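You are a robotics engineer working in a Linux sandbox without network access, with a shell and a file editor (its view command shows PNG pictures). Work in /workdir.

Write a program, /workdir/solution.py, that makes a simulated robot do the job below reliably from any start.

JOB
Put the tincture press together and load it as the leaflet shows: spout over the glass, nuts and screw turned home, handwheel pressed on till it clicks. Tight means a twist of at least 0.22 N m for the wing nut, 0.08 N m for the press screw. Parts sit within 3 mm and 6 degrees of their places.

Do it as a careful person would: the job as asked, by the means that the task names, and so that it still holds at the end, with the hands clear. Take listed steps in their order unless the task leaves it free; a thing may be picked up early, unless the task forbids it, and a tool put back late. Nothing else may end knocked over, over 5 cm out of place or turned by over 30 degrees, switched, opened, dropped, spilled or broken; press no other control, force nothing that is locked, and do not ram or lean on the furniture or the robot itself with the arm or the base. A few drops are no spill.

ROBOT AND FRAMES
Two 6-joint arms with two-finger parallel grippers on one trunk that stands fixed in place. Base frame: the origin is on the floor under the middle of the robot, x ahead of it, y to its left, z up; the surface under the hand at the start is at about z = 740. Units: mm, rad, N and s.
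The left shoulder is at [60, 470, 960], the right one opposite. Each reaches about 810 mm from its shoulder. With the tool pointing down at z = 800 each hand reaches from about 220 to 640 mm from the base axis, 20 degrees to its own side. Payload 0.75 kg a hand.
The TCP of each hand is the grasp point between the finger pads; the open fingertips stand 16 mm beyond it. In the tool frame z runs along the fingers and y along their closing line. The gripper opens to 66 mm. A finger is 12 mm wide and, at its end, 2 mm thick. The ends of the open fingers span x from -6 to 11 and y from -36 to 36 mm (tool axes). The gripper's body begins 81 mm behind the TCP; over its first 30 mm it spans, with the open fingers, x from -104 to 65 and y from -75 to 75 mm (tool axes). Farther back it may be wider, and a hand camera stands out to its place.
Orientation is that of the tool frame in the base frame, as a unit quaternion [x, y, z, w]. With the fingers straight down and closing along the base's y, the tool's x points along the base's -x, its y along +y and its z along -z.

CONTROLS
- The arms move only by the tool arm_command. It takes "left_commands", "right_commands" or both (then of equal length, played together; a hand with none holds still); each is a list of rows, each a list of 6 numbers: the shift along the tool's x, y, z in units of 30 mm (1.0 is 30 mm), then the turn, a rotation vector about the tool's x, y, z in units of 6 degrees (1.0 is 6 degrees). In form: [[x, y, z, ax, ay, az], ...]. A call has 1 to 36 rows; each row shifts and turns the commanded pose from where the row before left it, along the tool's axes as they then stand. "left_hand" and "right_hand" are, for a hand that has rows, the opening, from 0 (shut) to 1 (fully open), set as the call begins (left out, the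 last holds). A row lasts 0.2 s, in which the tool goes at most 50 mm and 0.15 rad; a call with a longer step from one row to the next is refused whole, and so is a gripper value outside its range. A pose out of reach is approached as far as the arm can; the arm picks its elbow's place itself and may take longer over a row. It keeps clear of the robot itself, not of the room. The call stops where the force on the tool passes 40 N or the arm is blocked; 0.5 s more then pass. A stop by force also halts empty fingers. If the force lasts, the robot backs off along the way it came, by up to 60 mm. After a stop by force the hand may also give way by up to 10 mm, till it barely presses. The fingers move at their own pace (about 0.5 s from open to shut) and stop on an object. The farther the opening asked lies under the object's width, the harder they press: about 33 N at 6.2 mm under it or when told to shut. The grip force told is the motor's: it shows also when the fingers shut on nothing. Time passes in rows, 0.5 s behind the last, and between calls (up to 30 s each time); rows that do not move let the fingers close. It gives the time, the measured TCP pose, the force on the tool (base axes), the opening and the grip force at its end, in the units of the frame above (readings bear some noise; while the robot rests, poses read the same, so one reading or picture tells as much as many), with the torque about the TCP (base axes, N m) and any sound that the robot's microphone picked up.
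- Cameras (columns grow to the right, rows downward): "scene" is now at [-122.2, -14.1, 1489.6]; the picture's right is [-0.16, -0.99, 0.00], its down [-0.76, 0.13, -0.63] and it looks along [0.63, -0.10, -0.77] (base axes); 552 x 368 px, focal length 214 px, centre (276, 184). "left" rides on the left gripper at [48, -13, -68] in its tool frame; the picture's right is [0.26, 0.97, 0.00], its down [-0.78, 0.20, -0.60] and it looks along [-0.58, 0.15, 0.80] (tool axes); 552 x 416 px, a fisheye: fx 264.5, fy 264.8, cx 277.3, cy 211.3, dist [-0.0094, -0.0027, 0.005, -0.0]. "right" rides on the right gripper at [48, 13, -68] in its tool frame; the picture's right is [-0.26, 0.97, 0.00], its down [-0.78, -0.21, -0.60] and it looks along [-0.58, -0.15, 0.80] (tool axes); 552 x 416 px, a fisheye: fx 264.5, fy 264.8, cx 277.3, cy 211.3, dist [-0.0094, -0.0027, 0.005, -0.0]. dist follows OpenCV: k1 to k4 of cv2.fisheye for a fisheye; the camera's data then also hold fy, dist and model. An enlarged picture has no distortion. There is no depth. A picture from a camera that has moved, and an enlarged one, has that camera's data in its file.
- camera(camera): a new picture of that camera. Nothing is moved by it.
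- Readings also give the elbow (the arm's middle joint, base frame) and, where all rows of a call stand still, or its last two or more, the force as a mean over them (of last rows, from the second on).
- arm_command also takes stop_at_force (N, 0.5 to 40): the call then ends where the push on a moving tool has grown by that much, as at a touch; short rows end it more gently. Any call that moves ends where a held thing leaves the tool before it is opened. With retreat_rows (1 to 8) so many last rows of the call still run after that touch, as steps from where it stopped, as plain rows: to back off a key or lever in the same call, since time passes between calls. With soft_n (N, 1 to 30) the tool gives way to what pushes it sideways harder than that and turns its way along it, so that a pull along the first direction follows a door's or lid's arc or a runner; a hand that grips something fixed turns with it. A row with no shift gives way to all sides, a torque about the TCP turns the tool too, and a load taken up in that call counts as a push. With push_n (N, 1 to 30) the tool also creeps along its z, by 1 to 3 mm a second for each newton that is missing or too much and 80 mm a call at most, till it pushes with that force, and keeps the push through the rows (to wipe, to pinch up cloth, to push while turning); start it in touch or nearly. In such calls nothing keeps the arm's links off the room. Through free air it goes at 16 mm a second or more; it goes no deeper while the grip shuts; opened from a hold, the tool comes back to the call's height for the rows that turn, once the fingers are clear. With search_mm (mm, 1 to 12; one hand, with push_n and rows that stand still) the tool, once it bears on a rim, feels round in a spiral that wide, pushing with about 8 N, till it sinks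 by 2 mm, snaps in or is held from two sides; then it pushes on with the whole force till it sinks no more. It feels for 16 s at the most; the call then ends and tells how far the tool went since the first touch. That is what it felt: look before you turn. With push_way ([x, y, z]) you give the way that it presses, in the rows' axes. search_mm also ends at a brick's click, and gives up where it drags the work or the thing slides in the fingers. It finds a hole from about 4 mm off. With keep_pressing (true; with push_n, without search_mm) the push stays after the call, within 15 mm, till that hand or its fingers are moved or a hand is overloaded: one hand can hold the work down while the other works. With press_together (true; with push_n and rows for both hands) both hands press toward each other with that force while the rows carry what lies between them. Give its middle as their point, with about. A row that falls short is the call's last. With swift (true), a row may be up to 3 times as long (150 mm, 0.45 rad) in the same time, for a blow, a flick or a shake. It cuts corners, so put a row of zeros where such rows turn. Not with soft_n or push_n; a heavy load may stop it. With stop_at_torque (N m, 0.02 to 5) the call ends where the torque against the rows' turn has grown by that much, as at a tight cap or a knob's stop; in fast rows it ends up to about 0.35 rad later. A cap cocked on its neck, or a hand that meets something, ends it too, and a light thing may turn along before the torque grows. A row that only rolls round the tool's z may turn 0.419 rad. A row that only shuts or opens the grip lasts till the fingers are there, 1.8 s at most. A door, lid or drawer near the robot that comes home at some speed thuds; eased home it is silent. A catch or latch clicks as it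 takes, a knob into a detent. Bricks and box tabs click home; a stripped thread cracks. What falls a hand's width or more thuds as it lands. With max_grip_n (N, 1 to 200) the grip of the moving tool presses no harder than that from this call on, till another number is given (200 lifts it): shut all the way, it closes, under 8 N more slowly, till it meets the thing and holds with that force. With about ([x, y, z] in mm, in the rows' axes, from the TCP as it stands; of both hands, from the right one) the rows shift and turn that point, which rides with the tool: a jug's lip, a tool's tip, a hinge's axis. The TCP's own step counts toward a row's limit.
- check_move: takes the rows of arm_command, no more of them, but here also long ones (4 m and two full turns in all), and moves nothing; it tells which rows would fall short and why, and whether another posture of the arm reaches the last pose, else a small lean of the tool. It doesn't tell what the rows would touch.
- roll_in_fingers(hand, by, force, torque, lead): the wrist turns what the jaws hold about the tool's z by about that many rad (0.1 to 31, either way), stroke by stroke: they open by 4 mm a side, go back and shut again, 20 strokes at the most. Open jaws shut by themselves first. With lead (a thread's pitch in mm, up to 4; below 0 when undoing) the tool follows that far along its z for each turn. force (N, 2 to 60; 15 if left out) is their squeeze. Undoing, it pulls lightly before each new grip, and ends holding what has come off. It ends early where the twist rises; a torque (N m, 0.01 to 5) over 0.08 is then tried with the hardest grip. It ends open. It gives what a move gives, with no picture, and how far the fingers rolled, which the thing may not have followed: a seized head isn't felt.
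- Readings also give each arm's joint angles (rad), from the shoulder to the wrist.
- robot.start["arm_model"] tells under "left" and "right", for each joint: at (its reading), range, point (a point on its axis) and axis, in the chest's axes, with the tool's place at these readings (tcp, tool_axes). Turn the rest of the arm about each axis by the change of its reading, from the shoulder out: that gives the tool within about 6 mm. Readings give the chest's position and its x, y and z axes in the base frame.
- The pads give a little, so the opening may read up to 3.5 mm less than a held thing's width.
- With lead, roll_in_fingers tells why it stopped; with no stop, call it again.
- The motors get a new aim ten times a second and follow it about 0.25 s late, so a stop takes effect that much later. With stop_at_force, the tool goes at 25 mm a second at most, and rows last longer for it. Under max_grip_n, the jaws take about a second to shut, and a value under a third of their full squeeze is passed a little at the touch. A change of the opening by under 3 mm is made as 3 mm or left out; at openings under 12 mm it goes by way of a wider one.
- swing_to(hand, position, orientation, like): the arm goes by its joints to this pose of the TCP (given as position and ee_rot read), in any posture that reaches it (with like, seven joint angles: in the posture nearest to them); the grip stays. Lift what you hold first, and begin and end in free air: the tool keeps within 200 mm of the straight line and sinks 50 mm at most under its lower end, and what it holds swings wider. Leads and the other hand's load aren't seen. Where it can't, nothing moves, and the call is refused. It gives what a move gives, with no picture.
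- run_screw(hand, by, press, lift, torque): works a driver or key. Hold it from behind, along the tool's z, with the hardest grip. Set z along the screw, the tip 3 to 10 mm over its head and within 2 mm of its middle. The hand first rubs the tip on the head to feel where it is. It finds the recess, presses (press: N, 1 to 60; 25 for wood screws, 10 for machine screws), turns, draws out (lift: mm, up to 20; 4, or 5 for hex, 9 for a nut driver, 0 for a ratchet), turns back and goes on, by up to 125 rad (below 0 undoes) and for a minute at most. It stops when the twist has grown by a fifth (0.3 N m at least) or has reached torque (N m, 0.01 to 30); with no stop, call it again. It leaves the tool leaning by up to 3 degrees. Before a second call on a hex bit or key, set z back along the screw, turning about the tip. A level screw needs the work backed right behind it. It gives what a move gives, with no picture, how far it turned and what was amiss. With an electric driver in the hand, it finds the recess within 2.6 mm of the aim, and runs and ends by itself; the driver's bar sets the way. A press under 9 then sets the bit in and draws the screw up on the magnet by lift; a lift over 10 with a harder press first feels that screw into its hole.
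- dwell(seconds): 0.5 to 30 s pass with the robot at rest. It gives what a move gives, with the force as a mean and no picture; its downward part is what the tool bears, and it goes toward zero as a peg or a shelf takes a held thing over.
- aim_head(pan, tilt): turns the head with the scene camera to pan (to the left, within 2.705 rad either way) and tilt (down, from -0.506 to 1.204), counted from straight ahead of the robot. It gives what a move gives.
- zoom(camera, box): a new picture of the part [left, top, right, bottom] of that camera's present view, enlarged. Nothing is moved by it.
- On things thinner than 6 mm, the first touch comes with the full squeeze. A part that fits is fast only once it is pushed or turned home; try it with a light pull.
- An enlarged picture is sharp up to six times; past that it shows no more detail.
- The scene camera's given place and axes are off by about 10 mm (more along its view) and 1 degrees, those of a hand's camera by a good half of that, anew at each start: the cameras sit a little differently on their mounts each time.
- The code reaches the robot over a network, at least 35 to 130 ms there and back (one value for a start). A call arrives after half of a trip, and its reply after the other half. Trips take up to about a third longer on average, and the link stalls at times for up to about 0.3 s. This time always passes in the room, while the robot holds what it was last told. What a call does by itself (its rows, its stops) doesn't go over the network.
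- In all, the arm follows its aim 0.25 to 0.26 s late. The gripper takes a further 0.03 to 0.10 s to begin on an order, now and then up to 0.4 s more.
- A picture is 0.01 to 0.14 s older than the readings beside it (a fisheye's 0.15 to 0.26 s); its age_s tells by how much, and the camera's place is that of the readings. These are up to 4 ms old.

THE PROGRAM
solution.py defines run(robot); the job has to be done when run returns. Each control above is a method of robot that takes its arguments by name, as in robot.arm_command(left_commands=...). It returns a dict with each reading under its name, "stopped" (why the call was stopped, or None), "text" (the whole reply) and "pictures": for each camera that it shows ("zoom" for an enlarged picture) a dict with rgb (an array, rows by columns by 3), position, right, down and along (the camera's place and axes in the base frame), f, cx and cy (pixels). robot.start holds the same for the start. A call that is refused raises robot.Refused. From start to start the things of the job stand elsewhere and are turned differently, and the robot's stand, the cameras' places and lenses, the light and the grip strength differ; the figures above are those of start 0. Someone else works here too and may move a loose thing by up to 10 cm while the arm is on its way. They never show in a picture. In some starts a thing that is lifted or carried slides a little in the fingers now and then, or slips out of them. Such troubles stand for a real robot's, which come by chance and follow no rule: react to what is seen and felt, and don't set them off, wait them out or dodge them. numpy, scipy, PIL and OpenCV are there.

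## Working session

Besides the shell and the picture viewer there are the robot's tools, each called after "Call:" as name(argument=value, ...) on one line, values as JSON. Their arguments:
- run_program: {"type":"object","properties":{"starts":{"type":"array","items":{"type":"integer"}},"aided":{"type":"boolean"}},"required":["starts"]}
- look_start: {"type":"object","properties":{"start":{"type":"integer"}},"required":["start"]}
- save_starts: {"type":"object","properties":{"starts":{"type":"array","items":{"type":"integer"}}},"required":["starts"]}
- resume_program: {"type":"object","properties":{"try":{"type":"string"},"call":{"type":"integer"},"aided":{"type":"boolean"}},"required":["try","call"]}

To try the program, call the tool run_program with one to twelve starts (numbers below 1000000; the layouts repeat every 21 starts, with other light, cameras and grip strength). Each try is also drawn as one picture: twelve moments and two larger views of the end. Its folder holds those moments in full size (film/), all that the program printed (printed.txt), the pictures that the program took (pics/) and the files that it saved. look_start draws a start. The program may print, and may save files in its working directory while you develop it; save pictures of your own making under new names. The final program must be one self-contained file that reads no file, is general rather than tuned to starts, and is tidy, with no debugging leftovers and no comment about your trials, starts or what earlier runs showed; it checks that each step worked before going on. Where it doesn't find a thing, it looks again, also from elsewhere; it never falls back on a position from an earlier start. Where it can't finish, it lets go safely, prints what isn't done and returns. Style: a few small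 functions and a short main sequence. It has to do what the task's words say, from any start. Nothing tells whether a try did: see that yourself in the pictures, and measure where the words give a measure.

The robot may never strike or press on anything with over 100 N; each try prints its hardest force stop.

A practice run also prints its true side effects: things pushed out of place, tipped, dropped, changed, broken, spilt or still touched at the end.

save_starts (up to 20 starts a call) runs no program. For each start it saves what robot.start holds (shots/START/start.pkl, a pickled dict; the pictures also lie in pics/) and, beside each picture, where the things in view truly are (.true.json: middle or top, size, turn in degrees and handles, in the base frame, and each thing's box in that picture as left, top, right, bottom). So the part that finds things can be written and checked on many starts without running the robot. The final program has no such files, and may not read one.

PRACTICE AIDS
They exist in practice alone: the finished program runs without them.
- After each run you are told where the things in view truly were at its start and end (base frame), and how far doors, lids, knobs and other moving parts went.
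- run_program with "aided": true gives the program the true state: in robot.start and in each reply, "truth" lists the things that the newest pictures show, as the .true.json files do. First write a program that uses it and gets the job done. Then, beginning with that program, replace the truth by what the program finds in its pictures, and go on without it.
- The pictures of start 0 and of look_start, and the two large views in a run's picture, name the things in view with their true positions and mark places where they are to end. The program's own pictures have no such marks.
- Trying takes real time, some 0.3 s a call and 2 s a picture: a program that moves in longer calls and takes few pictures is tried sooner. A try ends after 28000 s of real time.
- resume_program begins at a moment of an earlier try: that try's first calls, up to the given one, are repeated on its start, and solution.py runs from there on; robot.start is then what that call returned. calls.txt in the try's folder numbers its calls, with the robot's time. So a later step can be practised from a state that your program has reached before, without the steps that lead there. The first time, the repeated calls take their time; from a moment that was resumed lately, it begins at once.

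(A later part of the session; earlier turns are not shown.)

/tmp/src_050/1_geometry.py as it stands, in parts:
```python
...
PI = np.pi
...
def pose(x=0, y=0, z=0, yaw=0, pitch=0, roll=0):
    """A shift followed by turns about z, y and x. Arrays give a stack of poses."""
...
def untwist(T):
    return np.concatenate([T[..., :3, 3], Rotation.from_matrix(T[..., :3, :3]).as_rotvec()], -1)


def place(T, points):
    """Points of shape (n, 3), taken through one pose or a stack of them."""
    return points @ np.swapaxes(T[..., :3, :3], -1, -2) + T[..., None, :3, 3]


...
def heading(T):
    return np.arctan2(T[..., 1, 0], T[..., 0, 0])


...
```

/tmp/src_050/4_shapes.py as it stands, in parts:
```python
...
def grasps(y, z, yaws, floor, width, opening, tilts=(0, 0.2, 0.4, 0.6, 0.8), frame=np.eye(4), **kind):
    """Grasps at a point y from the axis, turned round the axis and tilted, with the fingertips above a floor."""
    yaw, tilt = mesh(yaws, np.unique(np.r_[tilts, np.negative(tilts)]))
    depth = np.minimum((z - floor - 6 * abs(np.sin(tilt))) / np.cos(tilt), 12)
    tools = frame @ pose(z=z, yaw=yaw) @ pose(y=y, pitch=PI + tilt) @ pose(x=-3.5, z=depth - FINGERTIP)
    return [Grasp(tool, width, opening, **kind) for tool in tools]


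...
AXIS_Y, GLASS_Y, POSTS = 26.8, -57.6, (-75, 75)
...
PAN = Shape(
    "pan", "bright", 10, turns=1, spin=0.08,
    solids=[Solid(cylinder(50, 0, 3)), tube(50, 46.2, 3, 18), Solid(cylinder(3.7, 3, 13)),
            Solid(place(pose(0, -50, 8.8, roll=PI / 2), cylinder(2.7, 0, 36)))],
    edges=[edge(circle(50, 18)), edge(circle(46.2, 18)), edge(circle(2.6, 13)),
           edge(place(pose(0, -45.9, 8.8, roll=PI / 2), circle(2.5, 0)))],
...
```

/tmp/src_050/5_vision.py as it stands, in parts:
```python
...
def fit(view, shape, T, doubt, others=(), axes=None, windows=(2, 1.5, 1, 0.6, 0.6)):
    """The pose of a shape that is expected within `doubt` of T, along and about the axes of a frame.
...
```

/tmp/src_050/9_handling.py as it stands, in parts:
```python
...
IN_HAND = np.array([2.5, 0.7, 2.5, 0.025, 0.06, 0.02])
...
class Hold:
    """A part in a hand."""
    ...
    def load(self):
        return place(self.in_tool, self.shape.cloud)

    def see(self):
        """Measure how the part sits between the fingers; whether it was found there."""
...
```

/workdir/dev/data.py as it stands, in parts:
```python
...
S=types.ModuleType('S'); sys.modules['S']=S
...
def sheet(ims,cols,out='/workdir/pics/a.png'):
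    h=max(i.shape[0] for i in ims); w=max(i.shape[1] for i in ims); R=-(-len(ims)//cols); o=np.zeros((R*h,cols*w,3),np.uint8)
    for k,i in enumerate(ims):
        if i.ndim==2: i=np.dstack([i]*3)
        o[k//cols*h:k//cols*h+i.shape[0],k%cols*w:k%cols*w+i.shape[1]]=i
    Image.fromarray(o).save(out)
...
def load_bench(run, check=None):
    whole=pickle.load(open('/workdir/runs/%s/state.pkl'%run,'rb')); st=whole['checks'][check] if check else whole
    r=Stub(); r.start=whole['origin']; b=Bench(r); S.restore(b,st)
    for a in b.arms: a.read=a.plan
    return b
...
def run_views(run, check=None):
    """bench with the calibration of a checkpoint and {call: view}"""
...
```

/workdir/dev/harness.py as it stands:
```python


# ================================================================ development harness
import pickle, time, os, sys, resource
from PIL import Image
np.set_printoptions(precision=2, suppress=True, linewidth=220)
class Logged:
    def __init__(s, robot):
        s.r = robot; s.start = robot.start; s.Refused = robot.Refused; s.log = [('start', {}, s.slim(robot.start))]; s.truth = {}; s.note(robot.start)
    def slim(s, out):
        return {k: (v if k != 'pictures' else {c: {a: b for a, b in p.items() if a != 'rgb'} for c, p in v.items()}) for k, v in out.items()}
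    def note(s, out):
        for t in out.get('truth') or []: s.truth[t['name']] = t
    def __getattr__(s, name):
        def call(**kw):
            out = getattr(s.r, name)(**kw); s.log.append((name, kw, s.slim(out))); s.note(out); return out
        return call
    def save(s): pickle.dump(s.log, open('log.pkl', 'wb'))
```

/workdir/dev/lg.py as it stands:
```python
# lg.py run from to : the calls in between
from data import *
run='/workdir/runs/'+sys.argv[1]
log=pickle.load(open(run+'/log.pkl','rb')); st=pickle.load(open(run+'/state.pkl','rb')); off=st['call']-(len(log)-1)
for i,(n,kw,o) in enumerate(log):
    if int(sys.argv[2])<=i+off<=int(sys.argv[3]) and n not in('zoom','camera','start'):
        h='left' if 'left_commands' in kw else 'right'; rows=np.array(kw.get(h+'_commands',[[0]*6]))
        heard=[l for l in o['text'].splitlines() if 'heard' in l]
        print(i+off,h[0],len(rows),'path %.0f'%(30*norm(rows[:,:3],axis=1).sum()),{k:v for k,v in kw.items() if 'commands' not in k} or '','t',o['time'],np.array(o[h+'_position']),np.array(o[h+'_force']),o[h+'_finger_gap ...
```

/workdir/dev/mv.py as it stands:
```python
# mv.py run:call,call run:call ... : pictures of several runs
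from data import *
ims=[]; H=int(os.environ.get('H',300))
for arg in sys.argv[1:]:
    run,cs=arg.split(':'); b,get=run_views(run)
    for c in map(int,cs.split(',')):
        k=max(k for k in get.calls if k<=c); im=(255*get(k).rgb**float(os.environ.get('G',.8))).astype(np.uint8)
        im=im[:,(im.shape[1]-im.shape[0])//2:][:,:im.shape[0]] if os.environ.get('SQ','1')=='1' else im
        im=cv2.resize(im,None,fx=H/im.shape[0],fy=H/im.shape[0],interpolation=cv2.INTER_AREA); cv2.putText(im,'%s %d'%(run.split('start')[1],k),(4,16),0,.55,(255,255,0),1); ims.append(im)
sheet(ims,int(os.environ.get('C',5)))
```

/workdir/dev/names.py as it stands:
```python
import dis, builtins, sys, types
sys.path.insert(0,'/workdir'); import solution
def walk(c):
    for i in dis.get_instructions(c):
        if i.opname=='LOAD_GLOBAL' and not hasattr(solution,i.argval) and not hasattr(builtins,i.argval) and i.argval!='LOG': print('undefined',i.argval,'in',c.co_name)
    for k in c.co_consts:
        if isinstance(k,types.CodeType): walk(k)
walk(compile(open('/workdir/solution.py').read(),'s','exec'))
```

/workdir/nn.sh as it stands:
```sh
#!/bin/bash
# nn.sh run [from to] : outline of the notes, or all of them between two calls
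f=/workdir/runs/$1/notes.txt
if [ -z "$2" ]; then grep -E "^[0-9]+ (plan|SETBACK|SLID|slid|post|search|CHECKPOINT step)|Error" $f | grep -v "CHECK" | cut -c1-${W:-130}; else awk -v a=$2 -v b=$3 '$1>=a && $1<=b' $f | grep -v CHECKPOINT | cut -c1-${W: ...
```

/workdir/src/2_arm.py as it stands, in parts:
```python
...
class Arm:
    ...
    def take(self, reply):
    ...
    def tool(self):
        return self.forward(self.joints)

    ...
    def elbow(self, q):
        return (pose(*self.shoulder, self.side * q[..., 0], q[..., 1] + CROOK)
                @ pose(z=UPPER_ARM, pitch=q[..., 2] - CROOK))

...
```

```bash
cd /workdir; W=140 ./nn.sh 050_start265 66 150; echo ...; W=140 ./nn.sh 050_start265 370 410
```

```text
67 measure holder right 0.87 [-1.1 -1.  -1.7 -0.2  0.3  4.7] 
67 measure holder right 0.88 [-0.2 -0.1 -0.1 -0.2  0.3  0.1] 
69 measure press screw right 0.74 [-0.2 -1.4 -2.5 -0.1  0.  94.9] [73.4 73.1 56.6 54.7 51.9]
69 measure press screw right 0.72 [-0.2  0.  -0.7  0.   0.1 -0.3] 
71 measure handwheel right 0.77 [ 0.2  0.9 -1.3 -0.   0.1  2.8] 
71 measure handwheel right 0.77 [ 0.   0.  -0.2 -0.   0.1  0. ] 
73 measure plate right 0.77 [-2.3  0.2 -3.3 -0.  -0.   0. ] 
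73 measure plate right 0.78 [ 0.1 -0.  -1.1 -0.1  0.1  0. ] 
73 slide 314 ('r', '108+15', [-172.0, -41.0]) [366.3  84.8] turn -46 short -6
73 plan draw left [641.9 119.3] [642.7 199.3] turn 0.75 cost 73 later 52 now inf
77 measure crossbar left 0.89 [ 0.5  1.1 -1.3 -0.2  0.1  0.2] 
82 measure crossbar left 0.94 [ 1.  -0.9 -0.3 -0.4 -0.3  0.1] 
83 at [-4.9  1.6 -4.9 -0.1 -0.2  0.1] [-5.5  4.5  5.1]
89 measure crossbar left 0.14 [10.9  9.3 -0.9 -0.1  0.2 -0.7] 
89 SETBACK the crossbar is not where it was 
96 measure crossbar left 0.17 [  -1.     0.9   21.5 -169.9  -59.    -0. ] [26.4 16.7 11.6]
102 measure crossbar left 0.72 [-3.  -2.6 -1.  -0.  -0.2 -2.6] [71.8 31.7 27.8]
102 measure crossbar left 0.73 [ 0.  -0.  -0.1 -0.  -0.2  0. ] 
102 slide 313 ('r', '108+15', [-172.0, -41.0]) [366.3  84.8] turn -46 short -6
102 plan draw left [640.7 121.1] [641.4 241.1] turn 0.75 cost 98 later 19 now inf
105 measure crossbar left 0.89 [ 1.6 -0.2 -0.2 -0.3  0.1  0.1] 
110 measure crossbar left 0.91 [ 0.2 -0.5  0.2 -0.3 -0.   0.1] 
111 at [-3.4 -1.1 -3.6  0.1 -0.3  0. ] [-9.8  5.6  4. ]
117 measure crossbar left 0.15 [-6.4  7.3  1.9 -0.2  0.1 -1.2] 
117 SETBACK the crossbar is not where it was 
124 measure crossbar left 0.04 [-9.9  6.8  0.4  0.2  0.3 -0.8] [28.2 18.1  4.2]
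130 measure crossbar left 0.75 [ 0.6 -1.8 -0.8 -0.1 -0.1 -2.3] [75.5 38.5 27.8]
130 measure crossbar left 0.76 [ 0.  -0.  -0.1 -0.1 -0.1  0. ] 
130 slide 313 ('r', '108+15', [-172.0, -41.0]) [366.3  84.8] turn -46 short -6
130 plan draw left [641.8 124.6] [642.  244.6] turn 0.50 cost 40 later 18 now inf
133 measure crossbar left 0.87 [ 1.3 -0.3  0.1 -0.2 -0.   0.1] 
137 measure crossbar left 0.90 [-0.2  0.6 -0.4 -0.2 -0.1  0.1] 
138 at [-5.3  2.2 -3.2 -0.1 -0.6  0.1] [ 2.1 -0.7  3. ]
144 measure crossbar left 0.16 [ 2.6 -6.6  1.2 -0.   0.   0.8] 
144 SETBACK the crossbar is not where it was 
...
376 sight [92.3 89.2 92.4 84.3 81.  78.9]
376 SITS glass [336.8   2.5   0.5   0. ] -6.5
376 plan glass left [462.7 501.6] goal [349.  184.6 748. ] cost 0+3+0 tilt 0.01
379 measure glass left 0.07 [ 9.5  8.7 -1.   0.1  0.2  0. ] 
379 SETBACK the glass is not where it was 
386 measure glass left 0.00 [-0.  0.  0. -0. -0.  0.] 
392 measure glass left 0.75 [-0.6 -1.1  1.2  0.4 -0.1  0. ] 
392 measure glass left 0.77 [ 0.   0.   0.6  0.3 -0.1 -0. ] 
392 SITS glass [430.2   2.2   0.7   0. ] -6.2
392 plan glass left [507.4 584.9] goal [349.  184.6 748. ] cost 16+16+0 tilt 0.61
395 measure glass left 0.58 [-0.2  0.8 -0.5  0.3 -0.1 -0. ] 
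399 measure glass left 0.59 [ 0.3  0.1  0.6  0.1  0.  -0. ] 
400 at [-0.7 -2.   1.4  0.5  0.1  0.4] [-5.9  0.3  3.9]
403 hand glass 0.73 gap 40.0 [ 0.6 -0.4 -2.5 -0.7 -4.6  1.4]
405 hand glass 0.72 gap 40.0 [ 0.9 -0.6 -3.4 -3.  -8.2  1.3]
406 measure base left 0.83 [-1.   0.9  0.6 -0.  -0.   0. ] 
406 off [ 0.8 -0.8 13.8 -3.4 -1.4 -1.5]
406 SETBACK the left arm is at the end of its reach 
408 hand glass 0.71 gap 40.0 [ 0.8 -0.6 -3.3 -3.1 -7.6  1.5]
```

```bash
cd /workdir; W=140 ./nn.sh 050_start265 470 580 | grep -v "measure base"; echo ...; W=140 ./nn.sh 050_start259 420 450;  echo ...; W=140 ./nn.sh 050_start260 425 500| grep -v "measure base"
```

```text
471 hand pan 0.94 gap 3.3 [ 2.   0.3  1.8  1.4 -0.4 -4.1]
472 off [-0.9 -1.5 14.7 -0.   0.4  2.3]
477 hand pan 0.93 gap 3.3 [ 3.9  0.5  2.6  2.2 -0.3 -6.5]
478 off [-2.2 -0.3  0.3  0.1 -0.3  2.8]
483 hand pan 0.93 gap 3.3 [ 6.4  0.4  3.4  3.1 -0.4 -9.5]
484 off [-0.9  1.5  0.8 -0.1 -0.2  3. ]
486 hand pan 0.97 gap 3.3 [  7.9   0.4   3.8   3.8  -0.3 -11.3]
487 off [ 0.6  0.3 -0.1 -0.   0.   1.9]
489 depth -2.5 [ 0.3 -0.9  0.2] [1.3 0.3 7.7]
494 measure pan left 0.87 [ 0.4 -1.1 -0.  -0.5 -0.  -9.5] 
494 SITS pan [0.2 0.6 0.1 9.7] 0.6
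497 measure pan left 0.99 [-0.3  0.   0.2 -0.   0.  -0.9] 
497 measure pan left 0.99 [-0.  -0.   0.  -0.1  0.  -0. ] 
497 SITS pan [ 0.1  0.8  0.1 10.6] 0.8
497 SETBACK the pan did not go into its place 
502 SITS pan [ 0.1  0.8  0.1 10.6] 0.8
506 measure pan right 0.91 [ 0.3  0.5  0.4 -0.  -0.   0.1] 
506 measure pan right 0.91 [ 0.  -0.  -0.  -0.1 -0.   0. ] 
506 SITS pan [ 0.6  1.2  0.2 10.5] 1.2
506 plan pan right [349.3 100.5] goal [349.5 101.  796.9] cost 12+8+0 tilt 0.60
509 measure pan right 0.91 [-0.2 -0.7  0.2 -0.2 -0.1  0. ] 
514 measure pan right 0.86 [ 0.1 -0.2  0.1 -0.3 -0.1 -0.2] 
515 at [ 0.7 -2.2  1.4  0.5 -0.3 -0. ] [ 0.  -1.2  3.4]
518 hand pan 0.77 gap 2.2 [-1.7 -1.3 -0.8 -1.   0.8  1.7]
520 hand pan 0.70 gap 2.2 [-2.8 -2.2 -1.  -1.4  2.1  1.4]
521 off [ 1.4  5.3  5.7 -0.4 -0.8 -0. ]
526 hand pan 0.74 gap 2.2 [-3.8 -2.7 -1.1 -1.6  3.2  1.1]
527 off [-0.3  0.4 -1.  -1.2 -0.4  0.1]
529 hand pan 0.78 gap 2.2 [-4.7 -3.6 -1.3 -2.1  4.4  0.7]
530 off [ 0.   1.3 -0.9 -1.5 -0.1  0.1]
532 hand pan 0.70 gap 2.2 [-5.8 -4.6 -2.9 -3.1  6.3 -0.2]
533 off [ 0.5  1.6  1.2 -2.2  0.1  0.2]
538 depth -1.9 [0.8 2.2 3.3] [ 0.3 -1.9  5.3]
539 search [5.  5.7 0.5] [4.4 7.  7.8] : [5.2, 3.1, -2.9]
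544 measure pan right 0.77 [-5.  -4.7  6.2 -0.3  0.2 -2.3] 
544 SITS pan [14.5  6.9  1.   2. ] 6.9
548 measure pan left 0.89 [ 1.  -0.4 -0.2 -0.1  0.1 -0.3] 
548 measure pan left 0.88 [-0.  -0.  -0.  -0.2  0.2  0. ] 
548 SITS pan [14.1  6.7  1.3  2.4] 6.7
548 SETBACK the pan did not go into its place 
553 SITS pan [14.1  6.7  1.3  2.4] 6.7
556 measure pan left 0.75 [-0.2 -0.3 -3.2 -0.2  0.1  1.5] 
556 measure pan left 0.79 [-0.  -0.1 -0.1 -0.2  0.1 -0. ] 
556 SITS pan [14.5  3.4  1.8  0.9] 3.4
556 plan pan left [360.1 111.5] goal [351.1  99.7 795.9] cost 16+3+0 tilt 0.03
559 measure pan left 0.76 [-0.  -0.3  1.4 -0.6  0.3  0.2] 
561 measure pan left 0.71 [-0.3  0.3  0.7 -0.6  0.4 -0.1] 
562 at [-0.1 -0.3 -1.   0.   0.4  0.6] [ 0.9 -1.   3.2]
565 hand pan 0.70 gap 3.0 [-0.9 -0.2  1.8 -0.7  1.6  1.9]
567 hand pan 0.84 gap 3.0 [-0.8 -0.2  2.5 -0.5  1.7  1.8]
568 off [ 3.1  2.2 14.1 -0.1 -0.2 -0.1]
570 hand pan 0.77 gap 3.0 [-0.8 -0.4  3.  -0.4  1.5  1.8]
571 off [-0.4  0.6 -0.4 -0.3 -0.2 -0.2]
572 depth -2.5 [ 0.3 -0.5 -1.4] [ 2.4 -4.3  8.4]
577 measure pan left 0.89 [-0.5 -0.1  0.9 -0.3 -0.  -0.4] 
577 SITS pan [ 1.  -0.4  0.4  0.6] -0.4
577 SITS pan [ 1.  -0.4  0.4  0.6] -0.4
577 SITS disc [176.2  54.5   0.4   0. ] -58.5
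577 plan disc left [322.4 273.2] goal [351.4  99.7 800.8] cost 6+30+0 tilt 0.00
580 measure disc left 0.90 [-0.1  0.9 -1.3  0.  -0.1  0. ] 
...
420 hand glass 0.72 gap 40.8 [ 0.2  0.7 -0.8  0.2  0.   0. ]
421 measure base left 0.64 [-0.1  0.5  0.  -0.  -0.   0.1] 
421 off [ 0.1 -0.2  1.1  0.3  0.1 -0.1]
422 depth -2.5 [ 0.3  0.5 -0.7] [-3.2  4.8  3.3]
426 measure base left 0.87 [ 0.1 -0.5 -0.3  0.1 -0.  -0.1] 
427 measure glass left 0.90 [-0.1  0.5  0.3 -0.3  0.7  0. ] 
427 SITS glass [ 0.1 -0.4  0.8  0. ] -0.4
427 SITS glass [ 0.1 -0.4  0.8  0. ] -0.4
427 SITS pan [523.9  51.6   0.5  20.6] -55.6
427 plan pan left [594.5 426.4] goal [349.9 -36.9 796.2] cost 0+7+0 tilt 0.00
430 measure pan left 0.83 [ 0.3  0.9 -1.2 -0.2 -0.1 -0.3] 
432 measure pan left 0.76 [ 0.1  0.1 -0.4 -0.1 -0.3  0.6] 
433 at [ 1.3  1.6  2.  -0.  -0.2  0.7] [-2.3  0.8  2.8]
436 hand pan 0.81 gap 3.2 [-1.7  0.6 -2.3  0.2  0.4  3.3]
438 hand pan 0.81 gap 3.2 [-2.7  0.9 -2.7  0.2  1.4  4. ]
439 measure base left 0.00 [ 0. -0.  0.  0.  0. -0.] 
439 SETBACK the base is not where it was 
441 hand pan 0.97 gap 3.2 [-1.3  0.5 -0.1  1.3  1.5  3. ]
448 measure pan left 0.75 [-0.7 -0.8  0.1  0.1  0.1  0.4] 
...
425 depth -2.5 [ 0.1  0.3 -0.5] [-2.2  3.   5.9]
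430 measure glass left 0.91 [-0.3  0.5  1.   0.4 -0.1  0. ] 
430 SITS glass [0.7 0.5 0.3 0. ] 0.5
430 SITS glass [0.7 0.5 0.3 0. ] 0.5
430 SITS pan [285.7  49.3   0.3  77.1] -53.3
430 plan pan left [538.3 282.6] goal [327.9  89.5 796.3] cost 0+7+0 tilt 0.00
433 measure pan left 0.82 [-0.3  0.3 -0.5 -0.2  0.1  0.9] 
437 measure pan left 0.76 [-0.1  0.3 -0.5 -0.   0.1  0.4] 
438 at [-3.6 -1.3  2.7  0.4 -0.5  0.4] [-5.8  4.2  2.8]
441 hand pan 0.70 gap 3.0 [ 2.9  0.3 -1.3  0.2  0.3 -4.8]
444 hand pan 0.59 gap 2.7 [ 10.9  -0.1  -1.1   0.4  -1.8 -11.2]
444 SETBACK the pan has slid in the hand 
447 hand pan 0.68 gap 2.7 [ 5.1  0.2 -0.2  0.5  0.  -9.1]
456 measure pan left 0.77 [-0.6  0.8  2.2 -0.1  0.1 -1.9] 
461 SITS pan [291.9  49.4   0.3 110.4] -53.4
461 plan pan left [547.2 282.1] goal [327.9  89.5 796.3] cost 13+7+0 tilt 0.40
465 measure pan left 0.89 [-0.2 -0.9 -0.2  0.1  0.2 -0. ] 
470 measure pan left 0.92 [ 0.5 -0.6 -0.6 -0.1 -0.1 -0. ] 
471 at [ 0.3  2.2  3.6 -0.5  0.1 -0.3] [-4.5  1.1  2.9]
474 hand pan 0.90 gap 3.4 [ 2.8  0.7 -1.3  1.2 -0.3 -2.1]
476 hand pan 0.91 gap 3.4 [ 4.   1.  -0.6  1.9  0.1 -3.9]
477 off [-2.7 -1.6 12.1  0.2 -0.8  2.2]
480 hand pan 0.92 gap 3.4 [ 6.   1.  -0.1  2.6 -0.  -6.2]
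481 off [-0.8 -0.3  0.7 -0.5 -0.1  2.3]
483 hand pan 0.90 gap 3.4 [ 6.8  0.9  0.1  2.7 -0.3 -7.2]
484 off [-0.3  0.3 -0.1 -0.2  0.4  0.7]
485 depth -2.5 [-0.9  0.2  0.6] [-5.9  7.   4.4]
490 measure pan left 0.92 [-0.5 -0.8  0.5 -0.2 -0.2 -8.4] 
490 SITS pan [0.2 1.  0.3 8.4] 1.0
493 measure pan left 0.84 [ 0.1  0.6 -0.3 -0.1 -0.  -0.1] 
493 measure pan left 0.84 [ 0.  -0.  -0.  -0.1 -0.  -0. ] 
493 SITS pan [0.7 0.7 0.4 8.5] 0.7
493 SETBACK the pan did not go into its place 
498 SITS pan [0.7 0.7 0.4 8.5] 0.7
```

```bash
cd /workdir/dev; cat > t63.py <<'EOF'
from data import *
ims=[]
for run,calls,plan in (('050_start265',(468,471,486),0),('050_start260',(441,444,483),0)):
    b,get=run_views(run)
    for c in calls:
        v=get(max(k for k in get.calls if k<=c)); ims.append(cv2.resize((255*v.rgb**.8).astype(np.uint8),None,fx=416/v.size[1],fy=416/v.size[1]))
sheet(ims,3)
EOF
python3 t63.py; cd ..; W=140 ./nn.sh 050_start265 144 175; python3 dev/lg.py 050_start265 82 89 | cut -c1-220
```

```text
144 measure crossbar left 0.16 [ 2.6 -6.6  1.2 -0.   0.   0.8] 
144 SETBACK the crossbar is not where it was 
151 measure crossbar left 0.06 [-17.9  -5.1   2.8   0.2   0.1  -1.8] [4.7 4.3 3.4]
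158 measure crossbar left 0.87 [-0.7 -1.  -1.6 -0.1 -0.   0.8] [86.5 69.7 56.8]
158 measure crossbar left 0.87 [-0.  -0.   0.  -0.1  0.   0. ] 
158 slide 315 ('r', '108+15', [-172.0, -41.0]) [366.3  84.8] turn -46 short -6
158 plan draw left [654.9 125.1] [654.9 125.1] turn 0.00 cost inf later inf now inf
158 plan wing nut right [388.6 -39.9] goal [ 346.  -128.   743.3] cost 21+24+9 tilt 0.30
162 measure wing nut right 0.82 [ 1.  -2.4 -0.4  0.3 -0.3 -0.4] 
166 measure wing nut right 0.78 [-0.2 -0.7  0.3 -0.2 -0.1 -0.8] 
167 at [ 1.5  1.   0.2  0.2  0.1 -0.1] [-5.8 -8.8  1.7]
170 hand wing nut 0.81 gap 39.6 [-2.6  0.1 -0.4  2.4 -1.5  1.3]
172 hand wing nut 0.84 gap 39.6 [-2.   1.  -1.2  6.4 -2.3  2.5]
83 l 4 path 12  t 294.8 [643.4 110.5 783.6] [-5.5  4.5  5.1] 40.0  
84 l 3 path 0 {'max_grip_n': 200, 'left_hand': 0.0} t 296.2 [644.8 109.3 784.8] [0.6 0.  3.9] 0.0  
85 l 22 path 100  t 301.1 [645.2 184.1 784.9] [-4.5  1.9 -1.2] 0.0  
86 l 4 path 9  t 302.5 [646.3 183.1 787.7] [ 5.1 -3.9 -3.1] 0.0  
87 l 3 path 0 {'max_grip_n': 200, 'left_hand': 0.6060606060606061} t 303.9 [645.7 184.  787.7] [-1.6  0.9 -2.7] 40.0  
88 l 7 path 48  t 305.9 [645.7 184.3 831.4] [ 5.1 -3.8 -2.9] 40.0  
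```

View /workdir/pics/a.png

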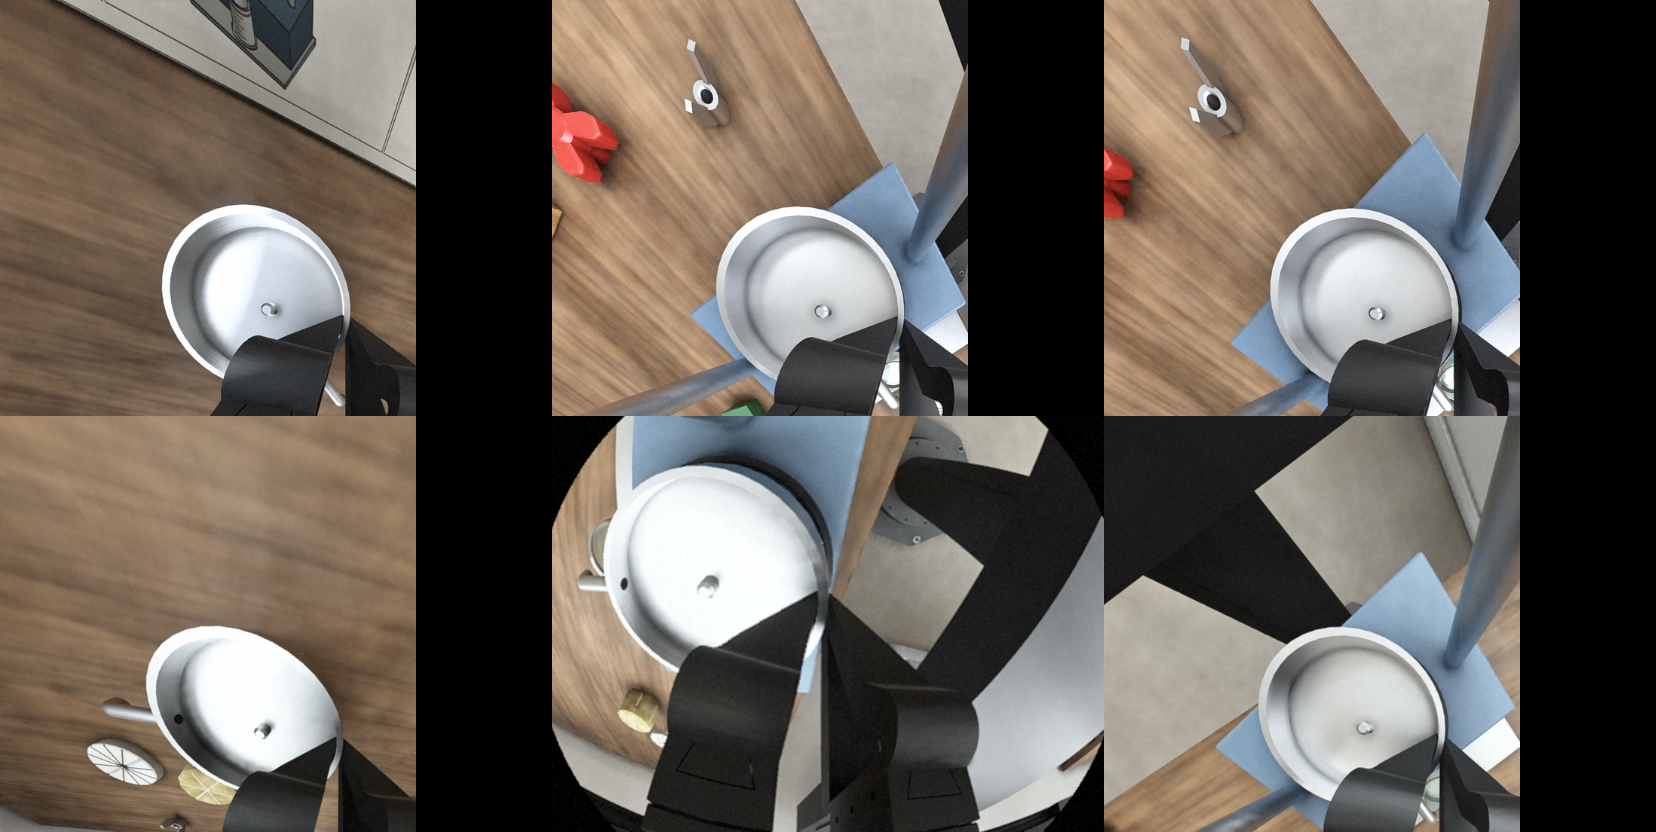

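```bash
cd /workdir; grep -n "circle(" src/*.py | grep -v "edge(" | cut -c1-150; cd dev; cat > t64.py <<'EOF'
from data import *
S.note=lambda *a:None
def replay(run,check,calls):
    b,get=run_views(run); st=pickle.load(open('/workdir/runs/%s/state.pkl'%run,'rb'))['checks'][check]
    b2=load_bench(run,check); h=b2.hold
    for first,rest in calls:
        for sign in (1,-1):
            h.in_tool=inv(h.grasp.tool); out=[]
            for c in [first]+rest:
                v=get(c); h.arm=v.arm; v.arm.look=lambda *a:v; h.see()
                out.append(untwist(h.in_tool@h.grasp.tool)*DEG)
            break
        print(run); print(np.array(out))
import re
def grasp_like(run,call,opts): pass
for run,calls in (('050_start260',[(474,[476,480,483])]),('050_start265',[(468,[471,477,483,486])])):
    b,get=run_views(run)
    for first,rest in calls:
        v=get(first); arm=v.arm
        best=max(((fit(v,PAN,v.tool@inv(g.tool),IN_HAND,axes=v.tool@pose(z=8))[1],k) for k,g in enumerate(PAN.grasps) if abs(g.tool[2,2]+np.cos(float(sys.argv[1+(run[-1]=='5')])))<.01 and k%1==0 and abs(heading(g.tool)%(PI))<9 and k in np.flatnonzero([True]*len(PAN.grasps))[::1] and abs(g.tool[1,3]+44)<6)),default=None)
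        g=PAN.grasps[best[1]]; part=b.parts[1]; part.pose=v.tool@inv(g.tool); h=Hold(arm,part,g); out=[]
        for c in [first]+rest:
            v=get(c); arm.look=lambda *a:v; h.see(); out.append(untwist(h.in_tool@g.tool)*DEG)
        print(run,best); print(np.array(out))
EOF
grep -h "plan pan left" ../runs/050_start265/notes.txt | head -3; cd ..; for f in runs/0{45,48,49,50}_*/notes.txt; do awk -v f=$f '/plan draw/{if($(NF-4)!="inf"){p=1; l=$0; next}} p&&/ at \[/{a=$0; p=2; next} p==2&&/measure crossbar/{print substr(f,6,13), substr(a,1,70), $5; p=0} /SETBACK/{p=0}' $f; done
```

```text
src/4_shapes.py:3:def circle(r, z, x=0, y=0, n=48):
src/4_shapes.py:16:    return prism(circle(r, z0, x, y, 20), z1)
src/4_shapes.py:146:HEXAGON = place(pose(yaw=PI / 6), circle(12.7, 102, n=6))
src/5_vision.py:55:                for c, s in np.float32(circle(1, 0, n=16)[:8, :2])]
src/6_room.py:43:FOREARM_POINTS = np.vstack([circle(42, z, n=8) for z in range(60, 320, 25)])
src/7_finding.py:24:    mask = cv2.circle(np.zeros(view.size[::-1], np.float32), view.centre.astype(int).tolist(), 258, 1, -1)
src/7_finding.py:56:    points = np.vstack([circle(r, BUNDLE.height, n=r) for r in (8, 14, 19)])
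454 plan pan left [617.1 430.3] goal [351.1 100.3 796.3] cost 11+8+0 tilt 0.40
556 plan pan left [360.1 111.5] goal [351.1  99.7 795.9] cost 16+3+0 tilt 0.03
045_start121/ 141 at [-0.5 -0.3 -0.7  0.3  0.1  0. ] [-11.3  -3.3   2.1] 0.79
045_start76/n 81 at [-2.4  1.8 -4.6 -0.1  0.2  0.2] [-7.3  5.3  4.3] 0.09
045_start76/n 106 at [-3.3  2.8 -4.1 -0.1 -0.1  0.1] [-8.5  6.7  4.6] 0.38
045_start76/n 133 at [-0.2 -0.4  1.1  0.3  0.  -0.1] [-8.2  2.2  3. ] 0.88
045_start83/n 117 at [-0.3  0.9  0.9 -0.2 -0.  -0. ] [-12.8  -4.9   3.4] 0.83
045_start92/n 159 at [-0.1 -0.8 -0.8  0.1 -0.   0.1] [-2.8 -0.9  1.7] 0.87
050_start260/ 142 at [ 0.4 -1.3  0.4  0.3  0.   0.2] [1.9 0.  4.3] 0.85
050_start265/ 83 at [-4.9  1.6 -4.9 -0.1 -0.2  0.1] [-5.5  4.5  5.1] 0.14
050_start265/ 111 at [-3.4 -1.1 -3.6  0.1 -0.3  0. ] [-9.8  5.6  4. ] 0.15
050_start265/ 138 at [-5.3  2.2 -3.2 -0.1 -0.6  0.1] [ 2.1 -0.7  3. ] 0.16
050_start265/ 294 at [-1.3  1.9  0.8 -0.  -0.  -0.1] [-10.3   4.8   3.6] 0.92
050_start268/ 145 at [-0.8  1.  -0.1 -0.2 -0.2 -0.3] [-11.9  -4.    3.7] 0.79
```

```bash
cd /workdir/dev; cat > t65.py <<'EOF'
from data import *
for run,c0,c1,h in (('050_start265',78,84,'left'),('050_start265',134,139,'left'),('045_start76',77,82,'left'),('050_start265',290,295,'left')):
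    log=pickle.load(open('/workdir/runs/%s/log.pkl'%run,'rb')); b=load_bench(run,'surveyed'); a=b.arms[0]
    for i in range(c0,c1+1):
        n,kw,o=log[i]
        if n=='arm_command' and h+'_commands' in kw:
            r=np.array(kw[h+'_commands']); a.take(o); print(run,i,len(r),np.array(o[h+'_position']),a.tool[:3,3],a.read,a.force,a.gap,o['stopped'] or '', 'REACH' if 'reach' in o['text'] else '')
    print()
EOF
python3 t65.py; H=330 C=4 python3 mv.py 050_start265:82,110,137,293
```

```text
050_start265 78 10 [640.8 111.9 787.9] [639.27 122.99 784.49] [ 0.56  1.08  0.79 -0.06  0.73  0.06] [-0.9  0.2  1.5] 40.0  
050_start265 79 12 [639.9 107.2 789.6] [639.25 119.05 786.59] [ 0.57  1.09  0.78 -0.06  0.73  0.05] [0.1 0.1 2.4] 40.0  
050_start265 80 12 [641.6 111.3 788.5] [640.06 122.98 784.62] [ 0.56  1.09  0.77 -0.05  0.74  0.05] [-3.2  3.   2.3] 40.0  
050_start265 81 12 [641.8 109.5 791.2] [641.   120.82 788.58] [ 0.56  1.09  0.77 -0.05  0.74  0.05] [ 1.9 -0.5  2.8] 40.0  
050_start265 83 4 [643.4 110.5 783.6] [642.07 121.91 780.21] [ 0.56  1.1   0.77 -0.07  0.72  0.06] [-5.5  4.5  5.1] 40.0  
050_start265 84 3 [644.8 109.3 784.8] [643.54 120.97 781.2 ] [ 0.56  1.1   0.77 -0.07  0.71  0.06] [0.6 0.  3.9] 0.0  

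050_start265 134 10 [641.2 118.1 783.4] [639.43 127.93 781.73] [ 0.52  1.1   0.77  0.14  0.76 -0.36] [-0.1 -0.3  1.3] 40.0  
050_start265 135 12 [644.7 116.5 792.2] [642.44 125.85 790.03] [ 0.52  1.09  0.76  0.15  0.77 -0.36] [ 2.9 -1.7  3.4] 40.0  
050_start265 136 12 [642.2 117.9 786.9] [640.81 127.89 784.92] [ 0.51  1.09  0.77  0.15  0.76 -0.36] [ 1.4 -1.8  0.9] 40.0  
050_start265 138 4 [645.3 116.9 781. ] [643.46 126.27 779.23] [ 0.52  1.11  0.76  0.14  0.74 -0.36] [ 2.1 -0.7  3. ] 40.0  
050_start265 139 3 [645.3 116.7 781. ] [643.46 126.27 779.23] [ 0.52  1.11  0.76  0.14  0.74 -0.36] [ 5.4 -2.5  2.2] 23.7  

045_start76 77 12 [638.4 111.5 788.5] [637.99 123.78 784.8 ] [ 0.56  1.07  0.81 -0.06  0.72  0.05] [ 2.3 -0.8  1.8] 40.0  
045_start76 78 12 [639.  111.2 787.1] [638.42 123.42 783.59] [ 0.56  1.08  0.79 -0.06  0.73  0.05] [-5.5  4.4  2. ] 40.0  
045_start76 79 12 [640.4 109.1 790.2] [639.73 121.   786.86] [ 0.57  1.08  0.79 -0.06  0.72  0.05] [ 1.7 -0.3  3.1] 40.0  
045_start76 81 4 [640.6 110.1 783. ] [639.93 122.32 779.02] [ 0.57  1.09  0.79 -0.08  0.72  0.06] [-7.3  5.3  4.3] 40.0  
045_start76 82 3 [643.  108.9 784.6] [642.39 121.01 780.59] [ 0.57  1.09  0.79 -0.08  0.7   0.06] [ 6.6 -3.6  3.5] 0.0  

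050_start265 290 10 [648.8 124.9 780.5] [647.49 133.48 779.37] [0.45 1.08 0.87 0.45 0.64 2.36] [-11.6   5.2   3.2] 40.0  
050_start265 291 10 [648.7 123.2 781.9] [647.42 131.5  781.37] [0.46 1.08 0.86 0.44 0.65 2.36] [-11.4   6.3   3.1] 40.0  
050_start265 292 10 [650.4 123.9 783.8] [648.62 131.54 783.28] [0.46 1.07 0.87 0.45 0.64 2.35] [-4.4  2.6  2.6] 40.0  
050_start265 294 4 [649.6 124.  771. ] [647.53 131.75 769.88] [0.46 1.1  0.87 0.46 0.62 2.34] [-10.3   4.8   3.6] 40.0  
050_start265 295 3 [649.9 123.9 771. ] [648.29 131.55 770.25] [0.46 1.1  0.86 0.46 0.62 2.34] [-12.4   5.7   4.3] 23.7  
```

View /workdir/pics/a.png

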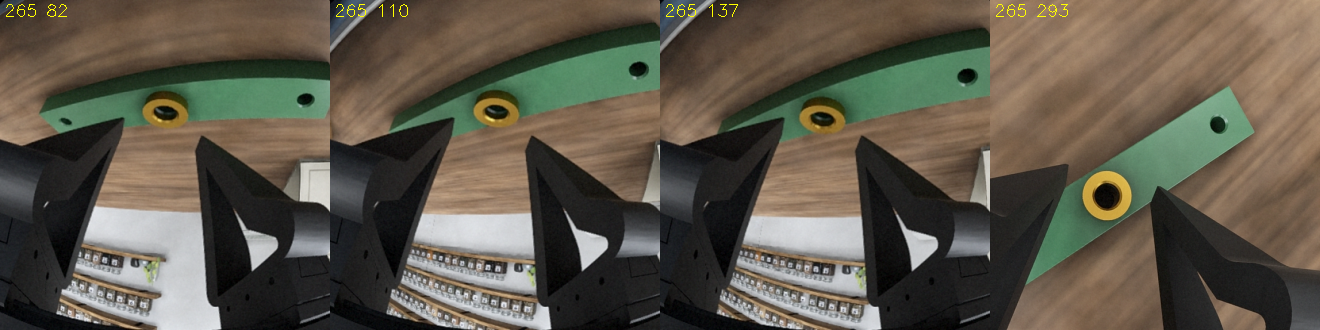

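```bash
cd /workdir/dev; cat > t66.py <<'EOF'
from data import *
import re
rows=[]
for R in sorted(glob.glob('/workdir/runs/050_start*')+glob.glob('/workdir/runs/049_start*')+['/workdir/runs/045_start76']):
    run=R.split('/')[-1]; log=pickle.load(open(R+'/log.pkl','rb')); w=pickle.load(open(R+'/state.pkl','rb')); ch=w['checks']
    slid=[int(l.split()[0]) for l in open(R+'/notes.txt') if ' post ' in l and l.split()[2].startswith('1')]
    for check,lo,hi in (('surveyed',1,min(slid+[ch['step2']['call']])-12),('step2',ch['step2']['call'],len(log))):
        b=load_bench(run,check); tops=place(b.base.pose,np.array([[x,AXIS_Y,z] for x in POSTS for z in (207,190,175)]))
        for i in range(lo,hi):
            n,kw,o=log[i]
            if n!='arm_command': continue
            a=b.arms['right_commands' in kw]; a.take(o)
            P=place(inv(a.elbow(a.joints)),tops); d=np.hypot(np.hypot(P[:,0],P[:,1]),np.maximum(P[:,2]-300,0)); k=d.argmin()
            H=place(inv(a.tool),tops); H=H[(H[:,2]<-140)]; dh=np.hypot(H[:,0],H[:,1]) if len(H) else np.array([999])
            if d[k]<62: rows.append((d[k],run,i,P[k].round(),dh.min().round(),H[dh.argmin()].round() if len(H) else '',a.force))
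seen=set()
for r in sorted(rows,key=lambda r:r[0]):
    key=(r[1],r[2]//15)
    if key not in seen: seen.add(key); print('%.0f'%r[0],*r[1:])
EOF
python3 t66.py
```

```text
24 050_start265 112 [ 22.  -8. 249.] 53.0 [  47.  -24. -220.] [-3.3  1.6  3.5]
26 050_start265 85 [ 23.  11. 263.] 45.0 [  25.   37. -204.] [-4.5  1.9 -1.2]
26 050_start265 138 [ 22. -13. 248.] 55.0 [  47.  -29. -219.] [ 2.1 -0.7  3. ]
27 045_start76 108 [ 25.  11. 264.] 45.0 [  26.   37. -202.] [-7.9  6.   0.4]
28 045_start76 81 [ 23.  16. 250.] 53.0 [  51.   17. -220.] [-7.3  5.3  4.3]
29 050_start265 134 [ 26. -13. 250.] 56.0 [  48.  -29. -214.] [-0.1 -0.3  1.3]
34 045_start76 104 [ 30.  15. 252.] 57.0 [  55.   16. -213.] [ 3.3 -1.1  2.4]
37 050_start261 512 [ 36. -11. 233.] 77.0 [  42.  -64. -194.] [-0.4 -0.4  4. ]
49 050_start261 507 [ 47. -11. 238.] 76.0 [  43.  -62. -180.] [3.3 4.1 0. ]
49 049_start250 232 [ 46. -15. 264.] 56.0 [  35.  -45. -179.] [ -6.9 -11.7   1.1]
50 049_start248 452 [ 39.  31. 138.] 148.0 [ -77. -127. -282.] [-4.1 11.1  3.1]
55 050_start252 279 [ 41.  36. 241.] 75.0 [  14.  -73. -180.] [-2.9  7.4  3.8]
56 050_start268 395 [ 52.  20. 156.] 71.0 [  65.  -30. -271.] [-7.7 -8.   2.6]
57 049_start249 317 [ 57.  -3. 226.] 88.0 [ -48.   74. -172.] [-3.9  9.5  4.6]
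57 050_start259 422 [ 38.  43. 244.] 76.0 [  16.  -75. -179.] [-3.2  4.8  3.3]
59 045_start76 74 [ 56.  18. 259.] 70.0 [  68.   18. -186.] [ 1.6 -0.7  2.8]
60 050_start259 418 [ 43.  43. 244.] 77.0 [  19.  -74. -175.] [-0.5  1.2  1.6]
61 050_start265 104 [ 60.  -9. 255.] 73.0 [  69.  -25. -181.] [-0.3  1.3  3. ]
61 049_start249 312 [ 61.  -5. 229.] 89.0 [ -50.  -73. -168.] [ 1.1 -0.8  1.8]
62 049_start242 330 [ 56. -25. 162.] 143.0 [-141.  -19. -249.] [1.1 2.7 2.2]
```

```bash
cd /workdir; ls; ls src dev | head -150; cat build.sh; wc -l src/*.py
```

```text
build.sh
dev
mont.py
nn.sh
pics
runs
shots
solution.py
src
start0
dev:
aid.py
all.py
allplans.sh
basefits.pkl
cal14.pkl
cal6.py
data.py
dims.py
e1.py
e2.py
e3.py
e4.py
e5.py
e6.py
e6b.py
e7.py
ed.py
end050.txt
fake.py
fing14.pkl
harness.py
kin.py
lg.py
lib0.py
m0.py
m1.py
m2.py
m3.py
m4.py
m5.py
m6.py
m7.py
mon.sh
mv.py
names.py
note.py
offs.py
poses7.pkl
pv.py
replay.py
res.py
t1.py
t10.py
t11.py
t12.py
t13.py
t14.py
t15.py
t16.py
t17.py
t18.py
t19.py
t2.py
t20.py
t21.py
t22.py
t23.py
t24.py
t25.py
t26.py
t27.py
t28.py
t29.py
t3.py
t30.py
t31.py
t32.py
t33.py
t34.py
t35.py
t36.py
t37.py
t38.py
t39.py
t4.py
t40.py
t41.py
t42.py
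t43.py
t44.py
t45.py
t46.py
t47.py
t48.py
t49.py
t5.py
t50.py
t51.py
t52.py
t53.py
t54.py
t55.py
t56.py
t57.py
t58.py
t59.py
t6.py
t60.py
t61.py
t62.py
t63.py
t64.py
t65.py
t66.py
t7.py
t70.py
t71.py
t72.py
t73.py
t74.py
t75.py
t76.py
t77.py
t78.py
t8.py
t9.py
tell.py
top.py
vis.py
x1.py
x10.py
x11.py
x2.py
x3.py
x4.py
x5.py
x6.py
x7.py
x8.py
x9.py

src:
1_geometry.py
2_arm.py
3_camera.py
4_shapes.py
5_vision.py
6_room.py
7_finding.py
8_bench.py
9_handling.py
9r_clearing.py
9s_base.py
9t_threads.py
9z_main.py
#!/bin/bash
# build.sh [dev files...] : joins the modules; without arguments, the development lines are left out
cd /workdir
if [ $# -gt 0 ]; then cat src/*.py dev/harness.py > solution.py; for f in "$@"; do cat dev/$f >> solution.py; done
else cat src/*.py | grep -vE '^\s*(note|tell|checkpoint)\(' > solution.py; fi
python3 -c "import solution" && wc -l solution.py
python3 dev/names.py
   85 src/1_geometry.py
  200 src/2_arm.py
   24 src/3_camera.py
  266 src/4_shapes.py
  154 src/5_vision.py
   90 src/6_room.py
  116 src/7_finding.py
  301 src/8_bench.py
  264 src/9_handling.py
  126 src/9r_clearing.py
  179 src/9s_base.py
  103 src/9t_threads.py
   78 src/9z_main.py
 1986 total
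```

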